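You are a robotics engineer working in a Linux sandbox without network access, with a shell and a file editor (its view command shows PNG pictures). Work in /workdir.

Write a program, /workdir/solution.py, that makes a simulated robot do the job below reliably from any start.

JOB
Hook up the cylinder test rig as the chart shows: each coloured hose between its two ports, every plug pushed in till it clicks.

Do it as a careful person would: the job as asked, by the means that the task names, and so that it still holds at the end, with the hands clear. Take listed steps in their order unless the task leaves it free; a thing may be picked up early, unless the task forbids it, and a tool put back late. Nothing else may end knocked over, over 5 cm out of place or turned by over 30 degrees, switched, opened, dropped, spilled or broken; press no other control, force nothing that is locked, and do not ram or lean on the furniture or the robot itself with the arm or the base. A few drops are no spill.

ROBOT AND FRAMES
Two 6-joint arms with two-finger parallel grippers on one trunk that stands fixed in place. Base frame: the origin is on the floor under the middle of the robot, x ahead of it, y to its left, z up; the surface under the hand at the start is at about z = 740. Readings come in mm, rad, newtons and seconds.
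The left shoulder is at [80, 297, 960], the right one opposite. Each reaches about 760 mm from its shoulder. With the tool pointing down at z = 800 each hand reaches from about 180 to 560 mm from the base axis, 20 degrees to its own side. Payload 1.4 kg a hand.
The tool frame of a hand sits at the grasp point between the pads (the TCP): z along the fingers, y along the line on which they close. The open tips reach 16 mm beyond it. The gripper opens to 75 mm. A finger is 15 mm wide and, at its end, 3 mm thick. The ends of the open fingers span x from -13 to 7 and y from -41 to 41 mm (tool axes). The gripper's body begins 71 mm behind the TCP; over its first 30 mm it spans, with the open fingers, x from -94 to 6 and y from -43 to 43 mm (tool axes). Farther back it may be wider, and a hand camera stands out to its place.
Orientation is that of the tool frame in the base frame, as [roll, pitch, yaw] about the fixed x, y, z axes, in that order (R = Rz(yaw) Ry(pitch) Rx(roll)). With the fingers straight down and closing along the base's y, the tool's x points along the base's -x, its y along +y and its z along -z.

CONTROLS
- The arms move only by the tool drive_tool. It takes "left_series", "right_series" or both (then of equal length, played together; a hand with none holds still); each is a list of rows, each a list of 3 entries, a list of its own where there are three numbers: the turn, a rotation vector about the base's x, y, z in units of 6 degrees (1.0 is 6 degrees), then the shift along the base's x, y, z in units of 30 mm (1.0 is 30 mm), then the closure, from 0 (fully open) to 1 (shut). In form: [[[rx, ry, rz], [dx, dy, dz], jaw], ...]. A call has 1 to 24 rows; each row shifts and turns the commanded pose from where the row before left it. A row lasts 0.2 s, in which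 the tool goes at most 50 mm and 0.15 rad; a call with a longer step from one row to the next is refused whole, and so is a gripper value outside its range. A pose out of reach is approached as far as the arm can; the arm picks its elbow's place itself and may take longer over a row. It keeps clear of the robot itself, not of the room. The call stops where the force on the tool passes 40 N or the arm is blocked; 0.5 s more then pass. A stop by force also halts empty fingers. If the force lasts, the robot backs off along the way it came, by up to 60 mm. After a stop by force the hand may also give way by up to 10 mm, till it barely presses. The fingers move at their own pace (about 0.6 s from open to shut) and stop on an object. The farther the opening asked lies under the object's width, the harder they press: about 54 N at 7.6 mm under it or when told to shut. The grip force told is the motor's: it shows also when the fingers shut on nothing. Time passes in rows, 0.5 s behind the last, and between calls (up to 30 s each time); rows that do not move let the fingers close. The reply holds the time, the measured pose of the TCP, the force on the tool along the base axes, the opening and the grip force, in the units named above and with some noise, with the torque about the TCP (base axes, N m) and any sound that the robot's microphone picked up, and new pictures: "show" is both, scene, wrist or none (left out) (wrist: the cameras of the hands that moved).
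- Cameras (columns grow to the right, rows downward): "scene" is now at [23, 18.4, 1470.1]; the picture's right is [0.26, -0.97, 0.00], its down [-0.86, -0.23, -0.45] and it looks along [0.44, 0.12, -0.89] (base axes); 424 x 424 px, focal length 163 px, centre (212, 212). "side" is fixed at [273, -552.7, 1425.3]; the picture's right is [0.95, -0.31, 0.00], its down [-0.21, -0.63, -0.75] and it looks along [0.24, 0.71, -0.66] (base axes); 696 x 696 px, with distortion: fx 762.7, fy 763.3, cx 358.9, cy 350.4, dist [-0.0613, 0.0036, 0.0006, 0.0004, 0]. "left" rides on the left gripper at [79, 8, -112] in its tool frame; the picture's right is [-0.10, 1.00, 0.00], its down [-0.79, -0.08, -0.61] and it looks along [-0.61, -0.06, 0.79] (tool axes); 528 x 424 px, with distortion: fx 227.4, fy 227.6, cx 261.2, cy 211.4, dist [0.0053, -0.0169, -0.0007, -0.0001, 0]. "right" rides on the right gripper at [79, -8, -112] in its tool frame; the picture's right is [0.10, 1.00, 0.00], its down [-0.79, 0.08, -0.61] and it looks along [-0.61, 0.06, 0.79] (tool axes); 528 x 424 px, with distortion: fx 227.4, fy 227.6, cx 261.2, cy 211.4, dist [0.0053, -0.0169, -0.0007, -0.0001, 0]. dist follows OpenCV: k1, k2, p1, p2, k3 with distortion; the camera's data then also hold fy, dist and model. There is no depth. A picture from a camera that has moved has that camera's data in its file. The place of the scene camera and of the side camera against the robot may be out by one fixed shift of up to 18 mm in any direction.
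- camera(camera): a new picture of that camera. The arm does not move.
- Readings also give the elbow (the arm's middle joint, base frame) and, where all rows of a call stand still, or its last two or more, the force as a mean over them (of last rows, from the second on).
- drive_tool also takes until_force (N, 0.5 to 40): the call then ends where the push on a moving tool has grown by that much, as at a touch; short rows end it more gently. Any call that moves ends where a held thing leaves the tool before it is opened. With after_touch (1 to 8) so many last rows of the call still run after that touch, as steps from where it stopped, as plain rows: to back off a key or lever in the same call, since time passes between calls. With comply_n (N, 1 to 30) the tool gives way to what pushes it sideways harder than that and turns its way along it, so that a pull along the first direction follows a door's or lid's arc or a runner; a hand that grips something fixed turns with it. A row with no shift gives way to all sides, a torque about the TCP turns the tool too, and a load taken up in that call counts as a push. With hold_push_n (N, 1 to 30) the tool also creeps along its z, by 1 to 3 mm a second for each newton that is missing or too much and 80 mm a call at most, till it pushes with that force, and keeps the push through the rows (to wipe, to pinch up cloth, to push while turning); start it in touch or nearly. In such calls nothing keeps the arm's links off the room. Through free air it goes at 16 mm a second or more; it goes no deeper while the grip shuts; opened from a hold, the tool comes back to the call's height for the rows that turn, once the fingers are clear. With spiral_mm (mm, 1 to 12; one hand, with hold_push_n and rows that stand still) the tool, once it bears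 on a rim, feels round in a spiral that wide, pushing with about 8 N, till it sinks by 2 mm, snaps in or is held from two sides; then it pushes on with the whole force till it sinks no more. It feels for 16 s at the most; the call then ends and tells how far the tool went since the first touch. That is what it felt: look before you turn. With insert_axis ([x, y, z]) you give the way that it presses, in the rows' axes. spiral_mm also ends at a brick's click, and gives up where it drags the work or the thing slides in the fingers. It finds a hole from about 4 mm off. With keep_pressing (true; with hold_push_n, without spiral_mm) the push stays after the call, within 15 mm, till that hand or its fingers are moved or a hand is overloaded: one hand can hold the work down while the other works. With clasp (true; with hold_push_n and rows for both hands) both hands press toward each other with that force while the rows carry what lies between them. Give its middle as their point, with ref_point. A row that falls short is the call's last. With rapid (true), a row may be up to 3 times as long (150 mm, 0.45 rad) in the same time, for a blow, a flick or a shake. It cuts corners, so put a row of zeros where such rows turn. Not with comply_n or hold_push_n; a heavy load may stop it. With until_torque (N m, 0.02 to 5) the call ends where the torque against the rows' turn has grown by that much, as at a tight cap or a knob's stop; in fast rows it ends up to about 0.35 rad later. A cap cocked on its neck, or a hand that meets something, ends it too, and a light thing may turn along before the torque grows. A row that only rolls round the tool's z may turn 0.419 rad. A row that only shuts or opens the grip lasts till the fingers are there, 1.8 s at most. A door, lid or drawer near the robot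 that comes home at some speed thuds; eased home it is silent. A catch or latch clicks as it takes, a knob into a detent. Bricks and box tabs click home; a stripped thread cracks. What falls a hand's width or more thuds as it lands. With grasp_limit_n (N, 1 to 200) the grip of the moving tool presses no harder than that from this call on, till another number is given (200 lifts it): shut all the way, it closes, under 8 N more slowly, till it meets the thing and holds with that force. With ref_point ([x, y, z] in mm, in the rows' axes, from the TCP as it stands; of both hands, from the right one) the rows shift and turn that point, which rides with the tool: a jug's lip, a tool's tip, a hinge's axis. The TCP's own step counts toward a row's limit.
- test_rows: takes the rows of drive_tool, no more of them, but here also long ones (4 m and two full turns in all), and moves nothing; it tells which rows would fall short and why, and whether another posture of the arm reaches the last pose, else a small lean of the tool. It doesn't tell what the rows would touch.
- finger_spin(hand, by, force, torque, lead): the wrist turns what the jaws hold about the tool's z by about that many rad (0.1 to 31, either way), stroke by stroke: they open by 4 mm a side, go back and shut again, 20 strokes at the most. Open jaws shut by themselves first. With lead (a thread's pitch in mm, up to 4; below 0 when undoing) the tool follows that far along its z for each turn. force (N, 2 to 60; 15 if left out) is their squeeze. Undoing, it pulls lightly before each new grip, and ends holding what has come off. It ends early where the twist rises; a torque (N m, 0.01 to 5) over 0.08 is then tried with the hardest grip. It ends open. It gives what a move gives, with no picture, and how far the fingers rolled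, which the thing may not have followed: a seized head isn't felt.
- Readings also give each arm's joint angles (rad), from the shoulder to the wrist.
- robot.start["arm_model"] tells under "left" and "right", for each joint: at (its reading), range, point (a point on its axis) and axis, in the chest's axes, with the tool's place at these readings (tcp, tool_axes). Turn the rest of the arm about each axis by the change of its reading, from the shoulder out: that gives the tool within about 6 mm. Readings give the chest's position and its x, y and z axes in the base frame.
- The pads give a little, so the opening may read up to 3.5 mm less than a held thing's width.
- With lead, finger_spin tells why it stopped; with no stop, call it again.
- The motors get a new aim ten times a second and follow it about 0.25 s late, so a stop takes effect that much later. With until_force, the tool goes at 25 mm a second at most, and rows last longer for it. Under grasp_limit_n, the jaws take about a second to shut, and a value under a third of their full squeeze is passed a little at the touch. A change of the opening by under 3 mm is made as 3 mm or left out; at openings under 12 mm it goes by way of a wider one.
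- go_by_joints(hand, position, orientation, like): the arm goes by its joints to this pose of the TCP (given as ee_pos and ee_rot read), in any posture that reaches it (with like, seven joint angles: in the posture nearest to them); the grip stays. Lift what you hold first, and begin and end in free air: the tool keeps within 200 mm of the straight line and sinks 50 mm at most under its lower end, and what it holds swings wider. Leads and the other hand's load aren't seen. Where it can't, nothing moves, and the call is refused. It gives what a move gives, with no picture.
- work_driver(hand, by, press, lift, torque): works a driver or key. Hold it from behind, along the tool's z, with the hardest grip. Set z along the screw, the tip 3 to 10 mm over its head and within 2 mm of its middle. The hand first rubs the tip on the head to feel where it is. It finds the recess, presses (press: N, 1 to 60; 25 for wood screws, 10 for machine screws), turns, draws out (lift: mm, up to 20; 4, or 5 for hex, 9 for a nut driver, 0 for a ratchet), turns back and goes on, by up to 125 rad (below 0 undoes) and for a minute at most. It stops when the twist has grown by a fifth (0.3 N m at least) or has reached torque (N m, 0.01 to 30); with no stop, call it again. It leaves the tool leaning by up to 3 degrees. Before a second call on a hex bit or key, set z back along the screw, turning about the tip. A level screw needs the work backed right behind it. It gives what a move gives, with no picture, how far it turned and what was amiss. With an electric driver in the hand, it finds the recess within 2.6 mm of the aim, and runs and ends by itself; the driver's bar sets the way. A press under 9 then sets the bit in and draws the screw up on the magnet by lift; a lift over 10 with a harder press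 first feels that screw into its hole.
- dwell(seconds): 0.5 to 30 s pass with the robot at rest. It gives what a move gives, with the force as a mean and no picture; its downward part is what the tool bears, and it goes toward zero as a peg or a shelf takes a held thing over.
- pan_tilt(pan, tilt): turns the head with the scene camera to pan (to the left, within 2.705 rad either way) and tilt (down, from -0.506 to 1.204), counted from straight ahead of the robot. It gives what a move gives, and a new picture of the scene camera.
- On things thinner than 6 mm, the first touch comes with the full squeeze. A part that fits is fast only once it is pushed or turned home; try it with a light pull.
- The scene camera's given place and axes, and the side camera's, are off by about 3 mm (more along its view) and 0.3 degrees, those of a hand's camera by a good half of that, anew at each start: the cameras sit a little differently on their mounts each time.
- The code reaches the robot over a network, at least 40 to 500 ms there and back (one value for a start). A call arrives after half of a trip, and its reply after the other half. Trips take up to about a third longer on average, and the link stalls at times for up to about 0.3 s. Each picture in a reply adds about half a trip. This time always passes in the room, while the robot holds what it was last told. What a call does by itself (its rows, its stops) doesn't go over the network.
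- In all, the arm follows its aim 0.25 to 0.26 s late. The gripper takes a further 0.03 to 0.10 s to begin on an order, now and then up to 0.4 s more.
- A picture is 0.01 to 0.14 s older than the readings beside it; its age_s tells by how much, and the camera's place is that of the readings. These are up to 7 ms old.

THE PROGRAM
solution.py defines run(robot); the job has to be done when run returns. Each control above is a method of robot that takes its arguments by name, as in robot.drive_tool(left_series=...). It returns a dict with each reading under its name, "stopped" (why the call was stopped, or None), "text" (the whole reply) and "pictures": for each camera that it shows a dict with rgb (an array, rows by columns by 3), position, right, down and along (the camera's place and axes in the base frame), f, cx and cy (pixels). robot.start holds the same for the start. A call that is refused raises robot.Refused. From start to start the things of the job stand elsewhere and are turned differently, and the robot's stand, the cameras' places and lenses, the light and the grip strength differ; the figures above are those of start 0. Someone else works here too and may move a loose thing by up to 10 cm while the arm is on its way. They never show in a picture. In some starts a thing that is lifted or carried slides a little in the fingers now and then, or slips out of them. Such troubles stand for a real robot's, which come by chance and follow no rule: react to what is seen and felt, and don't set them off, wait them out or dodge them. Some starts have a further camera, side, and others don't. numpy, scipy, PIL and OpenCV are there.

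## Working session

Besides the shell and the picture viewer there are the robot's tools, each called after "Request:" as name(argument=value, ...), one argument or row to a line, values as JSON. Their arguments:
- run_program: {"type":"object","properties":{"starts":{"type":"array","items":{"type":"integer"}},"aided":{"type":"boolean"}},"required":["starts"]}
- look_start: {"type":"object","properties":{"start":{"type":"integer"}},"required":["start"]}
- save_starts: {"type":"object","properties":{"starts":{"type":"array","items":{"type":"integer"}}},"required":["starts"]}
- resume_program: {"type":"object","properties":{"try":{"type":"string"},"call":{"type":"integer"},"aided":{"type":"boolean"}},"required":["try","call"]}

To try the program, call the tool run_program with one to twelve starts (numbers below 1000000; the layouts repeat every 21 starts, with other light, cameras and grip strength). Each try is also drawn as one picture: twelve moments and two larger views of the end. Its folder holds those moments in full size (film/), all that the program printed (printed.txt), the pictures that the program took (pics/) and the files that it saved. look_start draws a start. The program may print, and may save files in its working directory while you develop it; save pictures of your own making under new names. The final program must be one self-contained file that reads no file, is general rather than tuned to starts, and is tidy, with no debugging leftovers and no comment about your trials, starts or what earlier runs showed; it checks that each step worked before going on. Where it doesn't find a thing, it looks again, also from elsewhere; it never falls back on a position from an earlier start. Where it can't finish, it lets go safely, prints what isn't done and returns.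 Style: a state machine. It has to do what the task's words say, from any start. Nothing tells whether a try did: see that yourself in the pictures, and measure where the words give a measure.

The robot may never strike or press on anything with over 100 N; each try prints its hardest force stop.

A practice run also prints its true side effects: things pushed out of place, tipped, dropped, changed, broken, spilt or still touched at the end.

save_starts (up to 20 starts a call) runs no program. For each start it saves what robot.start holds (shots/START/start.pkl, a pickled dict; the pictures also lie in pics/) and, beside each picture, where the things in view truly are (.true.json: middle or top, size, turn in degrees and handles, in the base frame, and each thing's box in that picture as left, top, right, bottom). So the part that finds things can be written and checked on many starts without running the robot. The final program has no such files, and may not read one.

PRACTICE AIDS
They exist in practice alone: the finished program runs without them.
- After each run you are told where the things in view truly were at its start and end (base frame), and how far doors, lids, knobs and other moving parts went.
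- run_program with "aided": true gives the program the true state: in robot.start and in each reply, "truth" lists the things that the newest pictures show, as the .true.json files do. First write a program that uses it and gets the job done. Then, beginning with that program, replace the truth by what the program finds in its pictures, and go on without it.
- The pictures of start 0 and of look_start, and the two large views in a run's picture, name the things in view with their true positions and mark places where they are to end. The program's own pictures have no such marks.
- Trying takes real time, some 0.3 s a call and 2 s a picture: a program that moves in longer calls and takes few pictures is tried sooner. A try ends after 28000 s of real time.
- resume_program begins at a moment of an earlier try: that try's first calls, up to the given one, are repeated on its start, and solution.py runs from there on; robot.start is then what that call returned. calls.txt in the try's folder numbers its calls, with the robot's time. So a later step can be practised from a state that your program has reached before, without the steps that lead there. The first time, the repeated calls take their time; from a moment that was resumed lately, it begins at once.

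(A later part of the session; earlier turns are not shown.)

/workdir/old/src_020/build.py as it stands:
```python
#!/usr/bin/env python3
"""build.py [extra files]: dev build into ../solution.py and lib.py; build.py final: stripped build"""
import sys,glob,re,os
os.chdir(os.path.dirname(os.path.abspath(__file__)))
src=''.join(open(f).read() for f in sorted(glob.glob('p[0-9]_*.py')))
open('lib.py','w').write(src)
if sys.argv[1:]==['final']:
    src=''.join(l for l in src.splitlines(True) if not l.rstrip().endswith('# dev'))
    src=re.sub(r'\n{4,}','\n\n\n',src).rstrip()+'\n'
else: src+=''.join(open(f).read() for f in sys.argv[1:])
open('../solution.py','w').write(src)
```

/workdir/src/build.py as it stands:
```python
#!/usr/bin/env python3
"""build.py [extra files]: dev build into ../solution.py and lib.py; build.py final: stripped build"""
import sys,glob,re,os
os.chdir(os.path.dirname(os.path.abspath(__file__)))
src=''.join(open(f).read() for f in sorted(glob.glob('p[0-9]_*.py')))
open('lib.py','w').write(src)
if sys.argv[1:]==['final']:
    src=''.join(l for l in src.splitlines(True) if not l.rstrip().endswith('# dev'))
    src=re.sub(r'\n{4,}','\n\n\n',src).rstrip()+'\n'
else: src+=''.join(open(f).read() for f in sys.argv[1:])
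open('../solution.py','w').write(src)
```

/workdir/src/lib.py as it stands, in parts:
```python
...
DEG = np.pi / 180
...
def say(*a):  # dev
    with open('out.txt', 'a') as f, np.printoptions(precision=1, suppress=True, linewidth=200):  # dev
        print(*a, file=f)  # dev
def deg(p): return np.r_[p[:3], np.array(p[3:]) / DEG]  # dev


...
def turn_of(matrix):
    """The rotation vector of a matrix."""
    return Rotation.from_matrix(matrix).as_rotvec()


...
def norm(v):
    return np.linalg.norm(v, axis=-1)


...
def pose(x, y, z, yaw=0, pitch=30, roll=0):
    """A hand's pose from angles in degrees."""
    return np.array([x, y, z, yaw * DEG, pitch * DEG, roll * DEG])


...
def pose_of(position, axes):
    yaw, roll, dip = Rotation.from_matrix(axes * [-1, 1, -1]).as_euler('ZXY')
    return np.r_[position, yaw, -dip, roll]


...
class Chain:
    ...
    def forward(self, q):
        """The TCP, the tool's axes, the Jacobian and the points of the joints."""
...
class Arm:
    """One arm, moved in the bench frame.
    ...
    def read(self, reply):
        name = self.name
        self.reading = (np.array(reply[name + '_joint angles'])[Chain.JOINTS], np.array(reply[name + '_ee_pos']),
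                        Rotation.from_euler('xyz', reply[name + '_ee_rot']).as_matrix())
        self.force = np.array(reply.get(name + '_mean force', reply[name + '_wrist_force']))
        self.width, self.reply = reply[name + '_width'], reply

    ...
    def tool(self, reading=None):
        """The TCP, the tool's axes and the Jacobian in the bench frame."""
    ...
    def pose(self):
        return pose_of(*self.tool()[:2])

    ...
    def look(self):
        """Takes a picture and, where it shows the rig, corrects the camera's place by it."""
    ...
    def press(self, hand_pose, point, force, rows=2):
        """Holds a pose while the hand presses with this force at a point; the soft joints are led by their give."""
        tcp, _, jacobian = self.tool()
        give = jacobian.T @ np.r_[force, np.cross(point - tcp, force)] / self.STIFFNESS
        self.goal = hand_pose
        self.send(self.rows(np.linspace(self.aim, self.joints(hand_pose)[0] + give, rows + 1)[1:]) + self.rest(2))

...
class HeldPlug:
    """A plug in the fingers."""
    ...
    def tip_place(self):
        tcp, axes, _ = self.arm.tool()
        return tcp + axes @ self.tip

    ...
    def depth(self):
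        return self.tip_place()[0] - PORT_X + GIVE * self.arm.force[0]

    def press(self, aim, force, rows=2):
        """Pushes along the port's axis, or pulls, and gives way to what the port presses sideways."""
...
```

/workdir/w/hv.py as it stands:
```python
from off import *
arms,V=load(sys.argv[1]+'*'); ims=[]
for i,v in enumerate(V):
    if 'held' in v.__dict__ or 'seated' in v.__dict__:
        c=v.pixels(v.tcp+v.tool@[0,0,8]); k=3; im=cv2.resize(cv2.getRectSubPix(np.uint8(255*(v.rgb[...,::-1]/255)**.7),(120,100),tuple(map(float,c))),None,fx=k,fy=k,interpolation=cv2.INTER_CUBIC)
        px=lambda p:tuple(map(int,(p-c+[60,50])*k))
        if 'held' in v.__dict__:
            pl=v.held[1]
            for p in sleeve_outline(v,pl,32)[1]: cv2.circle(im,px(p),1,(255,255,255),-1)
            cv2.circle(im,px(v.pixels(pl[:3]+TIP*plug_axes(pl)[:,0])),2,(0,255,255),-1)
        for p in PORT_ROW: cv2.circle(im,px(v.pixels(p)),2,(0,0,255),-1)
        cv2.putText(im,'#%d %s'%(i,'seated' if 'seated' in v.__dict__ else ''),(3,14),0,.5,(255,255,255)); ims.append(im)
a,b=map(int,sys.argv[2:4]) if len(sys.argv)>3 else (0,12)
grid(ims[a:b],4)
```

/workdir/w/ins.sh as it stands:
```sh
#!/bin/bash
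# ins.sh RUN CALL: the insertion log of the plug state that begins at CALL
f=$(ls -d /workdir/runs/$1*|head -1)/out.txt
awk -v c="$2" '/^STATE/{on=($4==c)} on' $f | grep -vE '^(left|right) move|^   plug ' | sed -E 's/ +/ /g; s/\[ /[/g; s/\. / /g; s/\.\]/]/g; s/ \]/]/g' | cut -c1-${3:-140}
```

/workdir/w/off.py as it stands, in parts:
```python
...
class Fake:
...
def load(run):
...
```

```bash
cd /workdir/w; cat > pk.py <<'E'
import sys,re,glob,numpy as np
def nums(l): return [float(x) for x in re.findall(r'-?\d+\.?\d*',l)]
def pokes(*pats):
  P=[]
  for d in sorted(sum([glob.glob('/workdir/runs/%s*'%a) for a in pats],[])):
    for l in open(d+'/out.txt'):
        if l.startswith('STATE'): call=l.split()[3]
        if l.startswith('TAKE'): take=nums(l); arm=l.split()[1]
        if l.startswith('   try'): cur=dict(run=d[14:].replace('_start','/'),call=call,port=l.split()[1],off=l.split()[2:],pr=[],take=take,arm=arm,short=False); P.append(cur)
        if l.startswith('   held'): cur['held']=nums(l)
        if l.startswith('   aim'): cur['aim']=nums(l)
        if 'SHORT' in l and P: cur['short']=True
        if l.startswith('   press'): cur['pr'].append(nums(l)+['snap' in l])
  return P
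if __name__=='__main__':
  for p in pokes(*sys.argv[1:]):
    pr=[r for r in p['pr'] if r[0]>0]
    if not pr or max(r[1] for r in pr)<4.5: continue
    sn=any(r[-1] for r in pr)
    if len(pr)<=3 and not sn: continue
    last=pr[-2] if sn or p['short'] else pr[-1]
    print('%-7s c%-4s %-3s %-5s'%(p['run'],p['call'],p['port'],','.join(p['off'])),'SNAP' if sn else 'blk ' if p['short'] else '----','%2d'%pr[-1][0],'| d',' '.join('%4.1f'%r[1] for r in pr[2:]).ljust(30),'| Fmax %2.0f'%max(-r[8] for r in pr),'tip %4.1f %4.1f'%(last[3],last[4]),'yaw %4.1f dp %4.1f'%(last[5],last[6]-p['take'][4]),'rel %4.1f %4.1f'%(last[11],last[12]),'roll %d ask %d'%(p['take'][5],p['take'][7]))
E
python3 pk.py 022
```

```text
022/0   c44   1   0,0   SNAP 28 | d  7.6  8.3  9.5  9.4 14.7       | Fmax 23 tip -3.7  2.5 yaw -2.7 dp  0.9 rel -1.0 -0.7 roll 0 ask 0
022/0   c85   B   0,0   SNAP 30 | d  9.1 10.1 10.3 10.9 11.7 16.7  | Fmax 25 tip -5.5  3.1 yaw -3.2 dp  1.0 rel -2.1  1.6 roll 0 ask 0
022/0   c195  OUT 0,0   blk  30 | d  6.0  8.1  7.4  8.7  8.8  3.8  | Fmax 25 tip  2.6  3.3 yaw  1.3 dp  0.8 rel  1.8  1.3 roll 0 ask 0
022/0   c195  OUT 2,0   ---- 30 | d  7.1  6.8  7.7  7.6  8.3  7.9  | Fmax 27 tip  0.2  3.0 yaw  0.9 dp  0.9 rel -0.9 -3.3 roll 0 ask 0
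022/0   c195  OUT 0,0   SNAP 28 | d  6.8  7.7  7.6  9.0 12.9       | Fmax 23 tip  1.9  2.9 yaw  1.0 dp  0.7 rel  1.6  2.2 roll 0 ask 0
022/0   c308  P   0,0   SNAP 28 | d  6.2  6.8  7.7  7.3 14.0       | Fmax 24 tip  3.7  3.3 yaw  2.5 dp  1.1 rel  1.1  3.6 roll 0 ask 0
022/0   c365  2   0,0   SNAP 28 | d 11.0 12.4 12.6 14.1 17.7       | Fmax 20 tip -1.7  2.6 yaw -2.7 dp -0.1 rel -0.2 -3.3 roll 7 ask 0
022/0   c407  A   0,0   SNAP 28 | d 11.2 11.4 13.1 13.7 17.4       | Fmax 24 tip -5.3  1.0 yaw -3.5 dp  0.2 rel -1.2 -2.4 roll 0 ask 0
022/0   c449  AIR 0,0   blk  25 | d  4.9  7.3  6.1  1.8            | Fmax 26 tip -3.6  2.8 yaw -0.3 dp  0.3 rel -1.5  7.9 roll 0 ask 0
022/0   c449  AIR -2,0  ---- 30 | d  6.9  5.1  6.9  6.4  6.8  5.8  | Fmax 26 tip -0.8  2.8 yaw -1.2 dp  0.9 rel  0.4 -1.8 roll 0 ask 0
022/0   c449  AIR 0,0   blk  30 | d  7.3  5.7  7.0  5.9  6.7  1.2  | Fmax 27 tip -4.2  2.9 yaw -1.3 dp  1.2 rel -2.1  0.3 roll 0 ask 0
022/0   c574  AIR 0,0   SNAP 25 | d  6.2  5.9  7.7 12.0            | Fmax 23 tip -4.5  3.7 yaw -1.4 dp  0.3 rel -2.1  5.0 roll 0 ask 0
022/0   c621  IN  0,0   SNAP 19 | d  7.3 12.2                      | Fmax 17 tip  0.1  3.1 yaw -0.3 dp  0.8 rel -0.0  3.1 roll 0 ask 0
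022/13  c68   1   0,0   SNAP 30 | d  7.1  8.7  8.1  9.4  9.0 15.3  | Fmax 28 tip -1.3  3.6 yaw -2.9 dp  1.0 rel -0.1  3.4 roll 0 ask 0
022/13  c109  B   0,0   SNAP 28 | d  8.8  9.5 10.2 10.4 15.8       | Fmax 22 tip -3.3  2.3 yaw -2.6 dp  0.5 rel -2.1 -1.2 roll 0 ask 0
022/13  c187  OUT 0,0   SNAP 25 | d  5.7  6.9  7.2 12.2            | Fmax 24 tip  3.1  3.6 yaw  2.3 dp  0.8 rel  1.3  4.5 roll -14 ask 0
022/13  c224  P   0,0   SNAP 19 | d  7.0 12.3                      | Fmax 19 tip  3.1  2.0 yaw  2.3 dp  0.5 rel  0.7  1.8 roll -7 ask 0
022/13  c326  2   0,0   SNAP 30 | d  8.8  8.9 10.2 10.0 11.6 14.7  | Fmax 24 tip  0.4  3.5 yaw -1.9 dp  0.6 rel -0.8 -0.7 roll 0 ask 0
022/13  c368  A   0,0   SNAP 25 | d  9.2 10.0 11.5 14.9            | Fmax 22 tip -4.2  1.8 yaw -3.2 dp  0.6 rel -2.5  0.7 roll 0 ask 0
022/13  c409  AIR 0,0   SNAP 22 | d  6.0  7.3 12.4                 | Fmax 23 tip -0.7  3.1 yaw  0.5 dp  0.9 rel -0.3  5.7 roll 0 ask 0
022/13  c447  IN  0,0   SNAP 28 | d  7.8  8.5  8.9 10.2 15.3       | Fmax 22 tip  2.2  4.9 yaw  1.4 dp  0.8 rel  0.9  4.2 roll -7 ask 0
022/20  c46   1   0,0   SNAP 28 | d 10.1 10.9 12.1 11.7 16.4       | Fmax 21 tip -1.3  2.9 yaw -2.0 dp  0.6 rel  0.4 -1.8 roll -7 ask 0
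022/20  c85   B   0,0   SNAP 28 | d  5.2  8.9  9.1 10.0 15.1       | Fmax 20 tip -4.0  3.3 yaw -2.7 dp  0.5 rel -1.3 -2.6 roll 21 ask 0
022/20  c166  OUT 0,0   SNAP 22 | d  7.4  8.4 12.4                 | Fmax 22 tip  2.4  2.8 yaw  3.1 dp  1.1 rel  2.3  6.7 roll 0 ask 0
022/20  c290  2   0,2   ---- 30 | d  5.7  7.3 10.8 10.5 11.0 11.1  | Fmax 22 tip -0.9  2.0 yaw -0.0 dp  0.8 rel  0.1 -7.8 roll -14 ask 15
022/4   c69   1   0,0   SNAP 30 | d  7.5  7.9  8.7  8.3  9.5 14.1  | Fmax 24 tip -3.4  3.3 yaw -3.2 dp  1.1 rel -1.6  1.5 roll 0 ask 15
022/4   c121  B   0,0   ---- 30 | d  9.7 10.0 10.2 11.5 11.1 12.7  | Fmax 24 tip -4.1  2.2 yaw -3.7 dp  1.1 rel -0.5 -4.7 roll 14 ask 0
022/4   c121  B   -2,0  ---- 30 | d  8.0 11.6 12.0 12.6 12.6 13.0  | Fmax 20 tip -4.3  1.3 yaw -3.4 dp  0.9 rel  0.2 -5.8 roll 14 ask 0
022/4   c121  B   0,0   ---- 30 | d 10.4 11.0 11.4 11.9 12.4 13.0  | Fmax 22 tip -6.8  2.2 yaw -3.5 dp  1.2 rel -2.4 -3.2 roll 14 ask 0
022/4   c251  B   0,0   ---- 30 | d  9.5  9.8  9.6 10.5 10.3  9.3  | Fmax 26 tip -3.9  5.7 yaw -4.2 dp  1.1 rel  1.4  2.5 roll 21 ask 0
022/4   c251  B   2,0   ---- 30 | d 19.1 20.5 20.4 20.5 21.3 20.9  | Fmax 35 tip -9.1 14.7 yaw -4.0 dp  3.0 rel -2.0 15.1 roll 21 ask 0
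022/4   c251  B   0,4   ---- 30 | d 19.0 20.0 19.3 20.4 20.3 19.8  | Fmax 34 tip -8.4 10.6 yaw -4.1 dp  2.6 rel -1.2 12.6 roll 21 ask 0
022/4   c448  OUT 0,0   ---- 30 | d  2.9  3.0  4.4  5.6  4.7  5.5  | Fmax 26 tip  1.6  1.9 yaw  2.1 dp  0.0 rel  0.1 -2.0 roll -21 ask -8
022/4   c448  OUT 0,0   ---- 30 | d  4.4  5.6  7.3  6.7  7.5  7.2  | Fmax 24 tip  3.3  3.1 yaw  2.3 dp  1.4 rel  1.6 -3.7 roll -21 ask -8
022/4   c574  OUT 0,0   ---- 30 | d  4.8  4.9  5.8  6.0  6.4  6.8  | Fmax 26 tip  1.1  5.0 yaw  1.7 dp  0.7 rel  1.5  1.5 roll -21 ask 0
022/4   c928  P   0,0   ---- 30 | d  8.1  7.6  7.1  7.0  7.0  7.1  | Fmax 26 tip  1.9  5.3 yaw  3.7 dp  1.4 rel -0.0  2.6 roll 0 ask 0
022/4   c928  P   0,4   blk  30 | d 16.1 17.6 17.3 17.6 17.9 17.9  | Fmax 34 tip  3.2 11.5 yaw  3.0 dp  2.0 rel  0.7 15.0 roll 0 ask 0
022/4   c1135 AIR 0,0   SNAP 25 | d  7.8  7.8  7.9 13.3            | Fmax 20 tip -2.0  0.8 yaw -0.2 dp  0.3 rel -1.0 -3.8 roll -7 ask 0
022/7   c46   1   0,0   SNAP 30 | d  4.8  5.1  6.1  6.0  7.3 11.3  | Fmax 25 tip -4.1  4.4 yaw -2.5 dp  1.2 rel -2.1  3.4 roll 0 ask 0
022/7   c86   B   0,0   SNAP 28 | d  8.2  9.1 10.2 10.0 16.3       | Fmax 24 tip -4.5  2.6 yaw -3.0 dp  0.6 rel -1.0 -0.9 roll 0 ask 0
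022/7   c125  OUT 0,0   ---- 30 | d  8.6  7.8  9.4  8.9  9.7 10.0  | Fmax 23 tip  2.4  3.0 yaw  2.9 dp  0.8 rel  1.0 -0.9 roll -7 ask -8
022/7   c125  OUT 2,0   ---- 30 | d  6.9  9.4  9.9 10.5 10.9 11.4  | Fmax 22 tip  2.3  2.4 yaw  2.1 dp  1.1 rel  1.1 -5.5 roll -7 ask -8
022/7   c125  OUT 0,0   ---- 30 | d  9.6  9.2  9.6 10.0 10.5 10.3  | Fmax 26 tip  4.4  2.0 yaw  2.4 dp  1.3 rel  1.8 -3.9 roll -7 ask -8
022/7   c258  OUT 0,0   SNAP 19 | d  6.7 12.3                      | Fmax 19 tip  2.1  1.5 yaw  1.1 dp  0.1 rel  1.5  2.2 roll 0 ask 0
022/7   c425  P   0,0   SNAP 25 | d  5.2  5.9  6.8 11.4            | Fmax 22 tip  4.2  2.8 yaw  2.9 dp  0.5 rel  3.1  4.2 roll 0 ask 0
022/7   c482  2   2,0   blk  30 | d  8.7  7.3  8.9  8.8  9.7  9.3  | Fmax 28 tip -4.7  3.4 yaw -1.5 dp  0.9 rel -2.3  0.6 roll 0 ask 0
022/7   c565  2   0,0   SNAP 30 | d  8.3  9.7  9.3 10.6 10.6 10.4  | Fmax 26 tip  0.3  3.8 yaw -1.0 dp  0.1 rel  1.6  2.4 roll 0 ask 0
022/7   c1002 AIR 0,0   blk  28 | d  5.1  6.4  7.2  7.4  2.2       | Fmax 27 tip  1.3  3.5 yaw  0.5 dp  0.0 rel  1.4  7.4 roll 0 ask 0
022/7   c1002 AIR 0,0   ---- 30 | d  7.0  4.7  7.0  5.6  6.9  6.1  | Fmax 24 tip  2.4  3.3 yaw  0.9 dp  1.0 rel  1.2 -2.0 roll 0 ask 0
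022/7   c1121 AIR 0,0   SNAP 30 | d  5.7  6.6  7.3  7.9  8.5 13.4  | Fmax 24 tip  1.2  4.0 yaw  0.8 dp  0.3 rel  0.8  2.2 roll 0 ask 0
022/7   c1171 IN  0,0   SNAP 28 | d  8.2  8.1  8.9  9.1 13.3       | Fmax 24 tip  1.3  3.5 yaw  2.4 dp  0.6 rel  0.1  1.9 roll -7 ask 0
022/9   c47   1   0,-2  blk  30 | d  7.3  5.9  8.1  7.2  8.8 10.1  | Fmax 29 tip -3.6  6.6 yaw -1.3 dp  2.3 rel -1.6  7.4 roll -21 ask 15
022/9   c47   1   0,2   ---- 30 | d  4.8  6.7  6.9  7.4  7.6  8.7  | Fmax 24 tip -3.9  2.1 yaw -1.9 dp  1.9 rel -0.7 -3.0 roll -21 ask 15
022/9   c47   1   -2,0  SNAP 22 | d  6.7  7.8 13.0                 | Fmax 21 tip -0.6  2.3 yaw -1.7 dp  0.7 rel -0.5  1.8 roll -21 ask 15
022/9   c210  OUT 0,0   SNAP 28 | d  5.0  6.2  6.4  6.6 11.4       | Fmax 24 tip  1.6  4.2 yaw  2.2 dp  1.0 rel  0.3  1.0 roll 0 ask 0
022/9   c249  P   0,0   SNAP 25 | d  7.2  7.7  9.9 12.2            | Fmax 25 tip  3.2  2.7 yaw  2.4 dp  0.6 rel  2.2  0.9 roll 0 ask 0
022/9   c309  2   0,0   blk  25 | d  4.3  4.4  6.2 -0.5            | Fmax 27 tip -0.7  1.8 yaw -1.6 dp -0.2 rel -0.9  4.8 roll 7 ask 8
022/9   c309  2   0,0   blk  30 | d  8.2  5.2  8.0  6.6  7.2  3.4  | Fmax 24 tip -2.1  4.2 yaw -0.7 dp  1.4 rel -0.4  2.6 roll 7 ask 8
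022/9   c309  2   0,-4  blk  25 | d  3.9  5.1  5.4 -0.3            | Fmax 30 tip -3.0  5.5 yaw -0.9 dp  1.8 rel -1.6  8.2 roll 7 ask 8
022/9   c430  2   0,0   SNAP 25 | d  7.8  7.6  9.2 13.1            | Fmax 22 tip -0.5  2.3 yaw -0.5 dp  0.5 rel -0.5  1.2 roll 14 ask 0
022/9   c480  A   0,0   ---- 30 | d  6.8  6.6  7.0  7.5  7.1  9.2  | Fmax 27 tip -5.1  3.2 yaw -3.2 dp  1.1 rel -0.6  4.7 roll -21 ask -8
022/9   c480  A   -2,0  ---- 30 | d  7.5  8.0  8.4  9.3  9.0 10.0  | Fmax 23 tip -4.5  2.3 yaw -2.6 dp  0.9 rel  1.2 -1.6 roll -21 ask -8
022/9   c600  A   -2,0  ---- 30 | d  5.6  7.9  8.2  8.1  7.5  9.4  | Fmax 24 tip -5.0  2.4 yaw -2.5 dp  1.5 rel -1.3 -2.1 roll -21 ask -8
022/9   c725  A   0,0   ---- 30 | d  5.7  6.6  7.5  6.0  7.8  7.2  | Fmax 30 tip -6.9  3.1 yaw -3.1 dp  0.5 rel -1.8  3.1 roll -21 ask -8
022/9   c725  A   -2,0  ---- 30 | d  7.6  6.6  7.3  7.1  6.3  7.7  | Fmax 27 tip -6.0  2.7 yaw -2.7 dp  1.8 rel -2.8 -0.2 roll -21 ask -8
022/9   c854  A   0,0   SNAP 28 | d  6.5  6.2  7.4  8.0 12.6       | Fmax 26 tip -4.6  3.3 yaw -3.0 dp  0.5 rel -2.7  2.5 roll -21 ask 0
022/9   c894  AIR 0,0   SNAP 30 | d  8.0  8.5  8.4  9.6 10.4 14.9  | Fmax 23 tip  1.2  4.4 yaw  1.3 dp  0.7 rel  0.7 -1.7 roll 0 ask 0
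022/9   c932  IN  0,0   SNAP 28 | d  7.2  7.5  9.2  8.6 16.2       | Fmax 26 tip  1.2  3.0 yaw  1.3 dp  0.8 rel  1.1  1.8 roll 0 ask 0
```

```bash
cd /workdir/w; cat bl.py; cat off.py; ls ../runs/022_start0; grep -n -B3 -A3 blocked ../runs/022_start0/calls.txt | cut -c1-220 | head -30
```

```text
from off import *
for run in sys.argv[1:]:
  D=glob.glob('/workdir/runs/'+run+'*')[0]; log=pickle.load(open(D+'/log.pkl','rb')); rb=Fake(log[0]); arms={h:Arm(rb,h) for h in ('left','right')}
  for r in log[1:]:
    if 'cmd' in r:
        a=arms[r['cmd'][0]]; a.read(r); c=r['cmd'][1]; c=c if isinstance(c,tuple) else a.chain.forward(c)[:2]
        if a.force[0]<-26 or r['stopped']: print(run,r['n'],c[0]-a.reading[1],'%.0f'%norm(c[0]-a.reading[1]),'%.2f'%norm(turn_of(c[1]@a.reading[2].T)),a.force,r[a.name+'_ft_torque'],(r['stopped'] or '')[:60])
import sys; sys.path.insert(0,'/workdir/src')
from lib import *
import lib, glob
np.set_printoptions(precision=1,suppress=True,linewidth=190)
ORI={0:(490,96),1:(540,46),2:(540,-4),3:(490,-104),4:(440,46),5:(540,-54),6:(490,-4),7:(490,-4),8:(440,46),9:(540,-4),10:(540,-104),11:(490,-4),12:(490,-4),13:(490,46),14:(490,96),15:(540,-104),16:(540,-54),17:(540,96),18:(540,96),19:(490,-54),20:(440,-54)}
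class Fake:
    def __init__(s,st): s.start=st
def load(run):
    D=glob.glob('/workdir/runs/'+run)[0]; log=pickle.load(open(D+'/log.pkl','rb')); pics=[f for f in sorted(glob.glob(D+'/pics/*_left.png')+glob.glob(D+'/pics/*_right.png'),key=lambda f:int(f.split('/')[-1].split('_')[0]))][2:]; rb=Fake(log[0]); arms={h:Arm(rb,h) for h in ('left','right')}; out=[]
    k=-1
    for r in log[1:]:
        k+='shot' in r or 'view' in r
        if 'view' in r:
            d=r['view']; a=arms[d['h']]; a.read(r); a.fit=d['fit']; rgb=r['pictures'][a.name]['rgb'] if 'pictures' in r else cv2.imread(pics[k])[...,::-1].copy()
            v=View(rgb,a.lens,d['place'],d['axes'],a.free_of_hand(rgb.shape[:2])); v.__dict__.update(d); v.reading=a.reading; v.reply=r; v.arm=a; v.width=a.width; out.append(v)
    return arms,out
def grid(ims,cols,f='v.png'):
    ims=list(ims)
    while len(ims)%cols: ims.append(np.zeros_like(ims[0]))
    cv2.imwrite(f,np.vstack([np.hstack(ims[i:i+cols]) for i in range(0,len(ims),cols)]))
calls.txt
film
film.png
log.pkl
out.txt
pics
printed.txt
solution.py
states.pkl
```

```bash
cd /workdir/w; cat > bl2.py <<'E'
from off import *
import glob
rows=[]
for D in sorted(glob.glob('/workdir/runs/022*')):
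  log=pickle.load(open(D+'/log.pkl','rb')); rb=Fake(log[0]); arms={h:Arm(rb,h) for h in ('left','right')}; prev=None
  for r in log[1:]:
    if 'cmd' in r:
        a=arms[r['cmd'][0]]; q0,p0,R0=a.reading; f0=a.force; a.read(r); aim=r['cmd'][1]; c=a.chain.forward(aim)[:2]
        if r['stopped'] and 'blocked' in r['stopped'] and f0[0]<-10:
            print('BLK',D[-7:],r['n'],c[0]-p0,'%.0f'%norm(c[0]-p0),'%.2f'%norm(turn_of(c[1]@R0.T)),np.round((aim-q0),2).tolist(),f0,r['stopped'][:20])
        elif a.force[0]<-20 and not r['stopped']: rows.append((norm(c[0]-a.reading[1]),norm(turn_of(c[1]@a.reading[2].T)),*(c[0]-a.reading[1]),*(aim-a.reading[0]),*a.force))
rows=np.array(rows); np.set_printoptions(precision=2)
print(len(rows)); print(rows[np.argsort(-rows[:,0])[:8]]); print(rows[np.argsort(-rows[:,1])[:6]])
print(log[0]['arm_model']['left']['range'])
E
python3 bl2.py; python3 - <<'E'
import pickle
log=pickle.load(open('/workdir/runs/022_start0/log.pkl','rb'))
for i,r in enumerate(log[1:]):
    if r['stopped']: print(log[i]['text'],'\n--\n',r['text']); break
E
```

```text
BLK _start0 226 [80.8 -4.5 73.6] 109 0.43 [-0.01, -0.02, -0.02, -0.38, 0.07, -0.0] [-23.9  -0.9   2.9] stopped in row 4 (le
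BLK _start0 477 [80.7  0.8 73.3] 109 0.42 [0.0, -0.02, -0.02, -0.37, -0.07, 0.0] [-26.2  -1.2   3.7] stopped in row 4 (le
BLK _start0 543 [78.2  1.3 69.2] 104 0.40 [0.01, -0.02, -0.02, -0.36, -0.06, -0.0] [-23.9  -0.1   0.1] stopped in row 4 (le
BLK start20 321 [81.3  3.1 70.1] 107 0.42 [0.0, -0.02, -0.01, -0.39, 0.02, 0.0] [-25.1   0.1  -1.4] stopped in row 4 (ri
BLK _start4 1043 [ -9.7  -2.  -10. ] 14 0.05 [0.01, 0.01, 0.01, 0.0, -0.03, -0.01] [-33.2   0.5  -0.1] stopped in row 1 (le
BLK _start4 1167 [85.3  0.8 64.5] 107 0.41 [0.0, -0.02, -0.03, -0.37, -0.02, 0.0] [-23.6  -0.3   0.7] stopped in row 4 (le
BLK _start7 557 [-8.   4.3 -3.4] 10 0.03 [0.0, -0.01, 0.01, 0.01, -0.02, 0.0] [-27.5  -0.4  -0.3] stopped in row 1 (ri
BLK _start7 597 [82.6  7.2 72.7] 110 0.43 [-0.0, -0.02, -0.02, -0.38, 0.05, -0.0] [-26.1  -0.7   0.4] stopped in row 4 (ri
BLK _start7 1034 [91.2 -0.3 72.1] 116 0.44 [-0.0, -0.02, -0.03, -0.39, 0.05, 0.0] [-27.4  -0.2   1.1] stopped in row 4 (le
BLK _start9 94 [86.7  1.5 73.1] 113 0.46 [-0.02, -0.01, -0.02, -0.39, 0.15, -0.0] [-27.1  -1.1  -0.7] stopped in row 3 (ri
BLK _start9 341 [81.5  5.2 64.9] 104 0.39 [-0.0, -0.02, -0.03, -0.34, 0.05, 0.0] [-19.1   2.1   2.6] stopped in row 4 (ri
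BLK _start9 405 [83.2  3.8 67.6] 107 0.41 [-0.0, -0.01, -0.02, -0.37, 0.06, -0.0] [-23.6  -0.2  -2.1] stopped in row 4 (ri
BLK _start9 419 [82.7  1.7 70.3] 109 0.42 [-0.01, -0.02, -0.02, -0.38, 0.06, -0.01] [-27.  -0.   3.] stopped in row 4 (ri
198
[[107.37   0.41  84.41  -2.02  66.33  -0.    -0.02  -0.02  -0.37   0.03   0.   -22.4    0.56  -6.34]
 [106.64   0.43  81.33   3.87  68.86  -0.01  -0.02  -0.01  -0.38   0.14  -0.   -27.07  -1.11  -0.69]
 [105.32   0.46  71.84  -6.84  76.7   -0.02  -0.01  -0.02  -0.38   0.2   -0.01 -33.19   0.48  -0.08]
 [104.17   0.41  78.51   3.59  68.38  -0.01  -0.02  -0.02  -0.36   0.07   0.   -27.46  -0.37  -0.27]
 [103.76   0.4   82.67   0.19  62.71  -0.    -0.02  -0.02  -0.35   0.05   0.   -27.43  -0.24   1.06]
 [102.96   0.4   77.86   8.23  66.85  -0.    -0.01  -0.02  -0.36   0.04  -0.   -26.12  -0.69   0.37]
 [102.44   0.4   79.5    4.03  64.47  -0.    -0.02  -0.02  -0.36   0.05  -0.   -23.64  -0.16  -2.13]
 [102.38   0.4   78.51   2.82  65.65   0.    -0.02  -0.01  -0.37   0.02   0.   -25.06   0.11  -1.36]]
[[105.32   0.46  71.84  -6.84  76.7   -0.02  -0.01  -0.02  -0.38   0.2   -0.01 -33.19   0.48  -0.08]
 [ 93.5    0.44  65.46  -0.33  66.76  -0.03  -0.01  -0.01  -0.35   0.26  -0.02 -35.17   0.66   0.97]
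 [102.07   0.44  69.54  -8.79  74.19  -0.01  -0.01  -0.02  -0.37   0.19  -0.01 -33.52   0.81  -1.47]
 [106.64   0.43  81.33   3.87  68.86  -0.01  -0.02  -0.01  -0.38   0.14  -0.   -27.07  -1.11  -0.69]
 [ 92.57   0.43  64.05   2.49  66.79  -0.03  -0.01  -0.02  -0.33   0.24  -0.01 -34.25  -2.84  -0.1 ]
 [ 88.04   0.42  62.14  -3.63  62.26  -0.03  -0.01  -0.01  -0.32   0.26  -0.03 -32.18   2.36  -0.31]]
[[-2.58309, 3.01942], [-1.53589, 2.05949], [0.0, 0.0], [0.03491, 3.05433], [-1.53589, 1.53589], [0.03491, 3.10669], [-2.05949, 2.05949]]
time_s: 429.7
left_ee_pos: [456.0, 222.4, 802.6]
left_ee_rot: [3.136, 0.675, -3.091]
left_wrist_force: [-24.4, -1.5, 3.4]
left_mean force: [-23.86, -0.95, 2.93]
left_ft_torque: [0.01, 0.24, -0.04]
left_width: 13.7
left_grip_force: 54.3
left_joint angles: [0.246, 0.391, 0.0, 2.244, -0.147, 1.759, 0.234]
left_elbow: [177.1, 271.1, 1204.0]
right_ee_pos: [297.3, -522.3, 944.7]
right_ee_rot: [-3.105, 0.444, 3.016]
right_wrist_force: [0.0, 0.4, -1.0]
right_mean force: [-0.03, 0.23, -0.24]
right_ft_torque: [0.03, 0.03, -0.05]
right_width: 24.5
right_grip_force: 0.1
right_joint angles: [-0.799, 0.002, 0.0, 1.976, 0.787, 1.33, -0.62]
right_elbow: [74.0, -315.0, 1224.0]
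left joints allow a turn about the tool's z of: [2.269, -1.745]
chest position: [-0.5, 0.1, 960.0]
chest axes: [[1.0, 0.0, 0.0005], [0.0, 1.0, 0.0], [-0.0005, 0.0, 1.0]]
head pan, tilt: [0.26, 1.1] 
--
 time_s: 431.4
left_ee_pos: [451.6, 221.1, 800.2]
left_ee_rot: [3.138, 0.656, -3.096]
left_wrist_force: [-2.8, -0.9, 0.5]
left_mean force: [-24.84, -1.68, 1.5]
left_ft_torque: [0.04, 0.09, -0.01]
left_width: 13.7
left_grip_force: 54.3
left_joint angles: [0.248, 0.391, 0.0, 2.246, -0.131, 1.751, 0.236]
left_elbow: [177.0, 269.8, 1204.0]
right_ee_pos: [297.2, -522.4, 944.8]
right_ee_rot: [-3.105, 0.444, 3.014]
right_wrist_force: [0.6, 0.0, -0.2]
right_mean force: [0.11, 0.42, 0.36]
right_ft_torque: [0.04, -0.06, 0.0]
right_width: 24.5
right_grip_force: 0.0
right_joint angles: [-0.799, 0.002, 0.0, 1.976, 0.787, 1.33, -0.618]
right_elbow: [74.0, -315.0, 1224.0]
left joints allow a turn about the tool's z of: [2.269, -1.745]
chest position: [-0.0, 0.1, 960.0]
chest axes: [[1.0, -0.0001, 0.0001], [0.0001, 1.0, 0.0], [-0.0001, 0.0, 1.0]]
head pan, tilt: [0.26, 1.1]
stops so far: 1
stopped in row 4 (left hand): the arm was blocked; the commanded pose is now the measured one
```

```bash
cd /workdir/w; python3 - <<'E'
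import pickle,glob,re
log=pickle.load(open('/workdir/runs/022_start0/log.pkl','rb'))
for i,r in enumerate(log[1:]):
    if 'snap' in r['text']: print([l for l in r['text'].split('\n') if 'snap' in l], [k for k in r if 'hear' in k or 'sound' in k]); break
from off import *
for D in sorted(glob.glob('/workdir/runs/022*')):
    L=open(D+'/out.txt').read().split('\n'); out=[]
    for i,l in enumerate(L):
        if l.startswith('STATE'): call=l.split()[3]
        if l.startswith('TAKE'): t=[float(x) for x in re.findall(r'-?\d+\.?\d*',l)]
        if l.startswith('   in hand'):
            j=i
            while ' move ' not in L[j]: j-=1
            n=[float(x) for x in re.findall(r'-?\d+\.?\d*',L[j])]
            out.append('c%s r%d (%.1f %.1f %.1f)'%(call,t[5],*n[9:12]))
    print(D[-7:],'; '.join(out))
E
```

```text
['heard: snap'] ['heard']
_start0 c44 r0 (-0.6 -0.6 -0.3); c85 r0 (-0.7 -0.6 1.3); c195 r0 (-0.7 -0.2 1.0); c308 r0 (0.2 -0.4 -0.1); c365 r7 (-0.7 -0.9 0.1); c407 r0 (-0.8 -0.9 0.8); c449 r0 (0.1 -0.6 0.9); c574 r0 (-0.4 -0.7 0.0); c621 r0 (-0.6 -0.5 -0.8)
start13 c68 r0 (-1.2 -0.4 0.2); c109 r0 (-0.1 -0.7 0.9); c187 r-14 (1.0 -0.9 0.8); c224 r-7 (-0.0 -1.0 -0.3); c326 r0 (-0.9 -0.9 0.2); c368 r0 (-1.2 -0.7 0.7); c409 r0 (0.6 -0.7 0.4); c447 r-7 (0.3 -0.6 -1.2)
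start20 c46 r-7 (-0.4 -0.1 -0.2); c85 r21 (0.0 -0.7 -0.1); c166 r0 (0.8 -0.9 -0.0); c204 r0 (-0.3 -0.4 -0.9); c226 r0 (0.1 -0.1 -1.0); c290 r-14 (-0.2 0.3 -0.3)
_start4 c69 r0 (-0.9 -0.2 -0.4); c121 r14 (-0.1 -0.6 -0.3); c251 r21 (-0.5 -0.2 0.8); c448 r-21 (0.3 -0.2 1.1); c574 r-21 (-0.4 0.0 0.9); c613 r0 (0.4 0.5 -0.7); c928 r0 (0.2 -0.1 -0.6); c1135 r-7 (0.8 -0.6 0.2)
_start7 c46 r0 (-1.1 -0.5 -0.2); c86 r0 (-0.1 -0.3 1.3); c125 r-7 (0.8 -0.6 0.5); c258 r0 (-0.9 -0.9 0.3); c425 r0 (0.3 -0.7 -0.4); c482 r0 (-0.6 -0.4 -0.1); c565 r0 (-0.2 -0.9 -0.3); c1002 r0 (-1.0 -1.0 0.4); c1121 r0 (-0.7 -1.0 0.5); c1171 r-7 (0.5 -0.4 -0.4)
_start9 c47 r-21 (0.1 0.6 -0.6); c210 r0 (0.6 -0.3 0.7); c249 r0 (0.3 -0.7 -1.0); c309 r7 (-0.5 -0.1 -0.4); c430 r14 (0.8 -0.1 -0.4); c480 r-21 (-1.1 -0.4 -0.0); c600 r-21 (-0.8 -0.6 0.8); c725 r-21 (-0.4 -0.4 0.8); c854 r-21 (-1.4 -0.6 0.5); c894 r0 (0.3 -0.8 0.7); c932 r0 (-0.2 -1.1 -1.1)
```

```bash
cd /workdir/w; python3 hv.py 022_start9 0 12; ./ins.sh 022_start9 480 | grep -v steer | head -12
```

```text
STATE choose call 480 cpu 35 t 1037 16:45:41
CHOOSE blue 1 slant 65 dist 378
 plan plug blue [-184.7 113.1 85.1] [] cost 38
STATE plug call 480 cpu 35 t 1037 16:45:41
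TAKE right blue plug [-191.7 102.2 19.1 77.1 33 -21] 24 askew -8 cost 38 [161.3 0.9]
 view #75 right ports 2 edges 177 innov [1.3 -1.6 0.1] [-0.4 -0.1 0.3]
 found [0.9 0.3 -0.7 -0.2 -1.3] drift [0.5 -1.4 -0.8]
 grip 13.5 dz 1.4 F [-1.2 -1.1 4.4]
 in hand [10.5 0 -12.4]
 try A 0 0
 view #76 right ports 2 edges 230 innov [-0.6 -0.1 0.8] [-0.1 0.4 0.1]
 held [-47.5 2.9 43.9 -0.2 -0.1] moved [0.7 1.2 0.5 0.7 0.2] quality 0.40 drift [-0.9 -0.1 -0.1]
```

View /workdir/w/v.png

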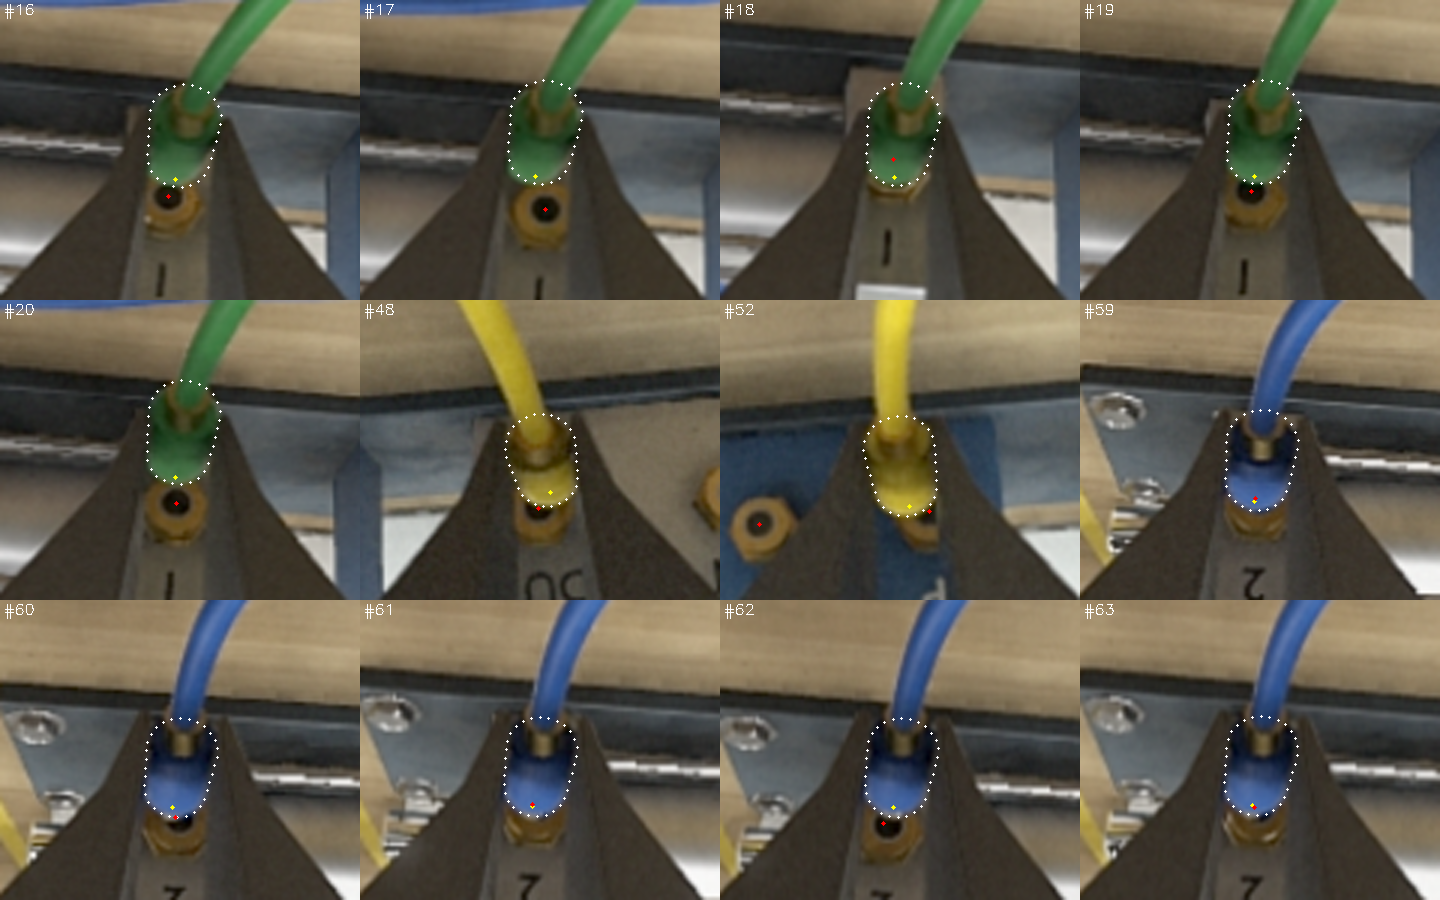

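```bash
cd /workdir/src; cat > e3.py <<'E'
UNTIL = lambda job, n: sum(h.seated for h in job.hoses) >= 3 or n > 420
def _probe(self, aim, force, base, dy, dp, tag='sweep'):
    arm = self.arm
    arm.goal = np.r_[arm.goal[:3], base + np.array([dy, dp, 0]) * DEG]
    self.press(aim, force)
    tcp = arm.tool()[0]
    M = np.array(arm.reply[arm.name + '_ft_torque']) + np.cross(tcp - self.tip_place(), arm.force) / 1000
    say('   %s f %d dy %d dp %d depth %.1f' % (tag, force, dy, dp, self.depth()), 'ang', deg(arm.pose())[3:5] - base[:2] / DEG, 'F', arm.force, 'M x100', 100 * M, 'SNAP' * self.snapped)
def _true(self, aim):
    arm = self.arm; keep = (list(arm.sightings), arm.fit.copy(), arm.covariance.copy()); read = arm.pose(); tip = self.tip_place()
    v = arm.look(); arm.sightings, arm.fit, arm.covariance = keep
    say('   true', 'F', arm.force, 'true-read', deg(pose_of(v.tcp, v.tool) - arm.pose()), 'true tip', v.tcp + v.tool @ self.tip - aim, 'ang', deg(pose_of(v.tcp, v.tool))[3:])
def _push_home(self, aim):
    with suppress(Failed):
        for force in (5, 10, 14):
            self.press(aim, force)
        base = self.arm.goal[3:].copy()
        if self.depth() > 3.5 and not self.snapped:
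            _true(self, aim)
            for dy, dp in [(0, 0), (0, 3), (0, 6), (0, 3), (0, 0), (0, -3), (0, -6), (0, -3), (0, 0), (3, 0), (6, 0), (3, 0), (0, 0), (-3, 0), (-6, 0), (-3, 0), (0, 0)]:
                if not self.snapped: _probe(self, aim, 12, base, dy, dp)
            for force in (16, 19, 22, 25, 28):
                for dy, dp in ((0, 0), (0, 3), (3, 0), (0, -3), (-3, 0)):
                    if not self.snapped: _probe(self, aim, force, base, dy, dp, 'rise')
            _true(self, aim)
            self.arm.goal[3:] = base
    self.press(aim, 0, 5)
HeldPlug.push_home = _push_home
E
./build.py e3.py
```

```text
(no output)
```

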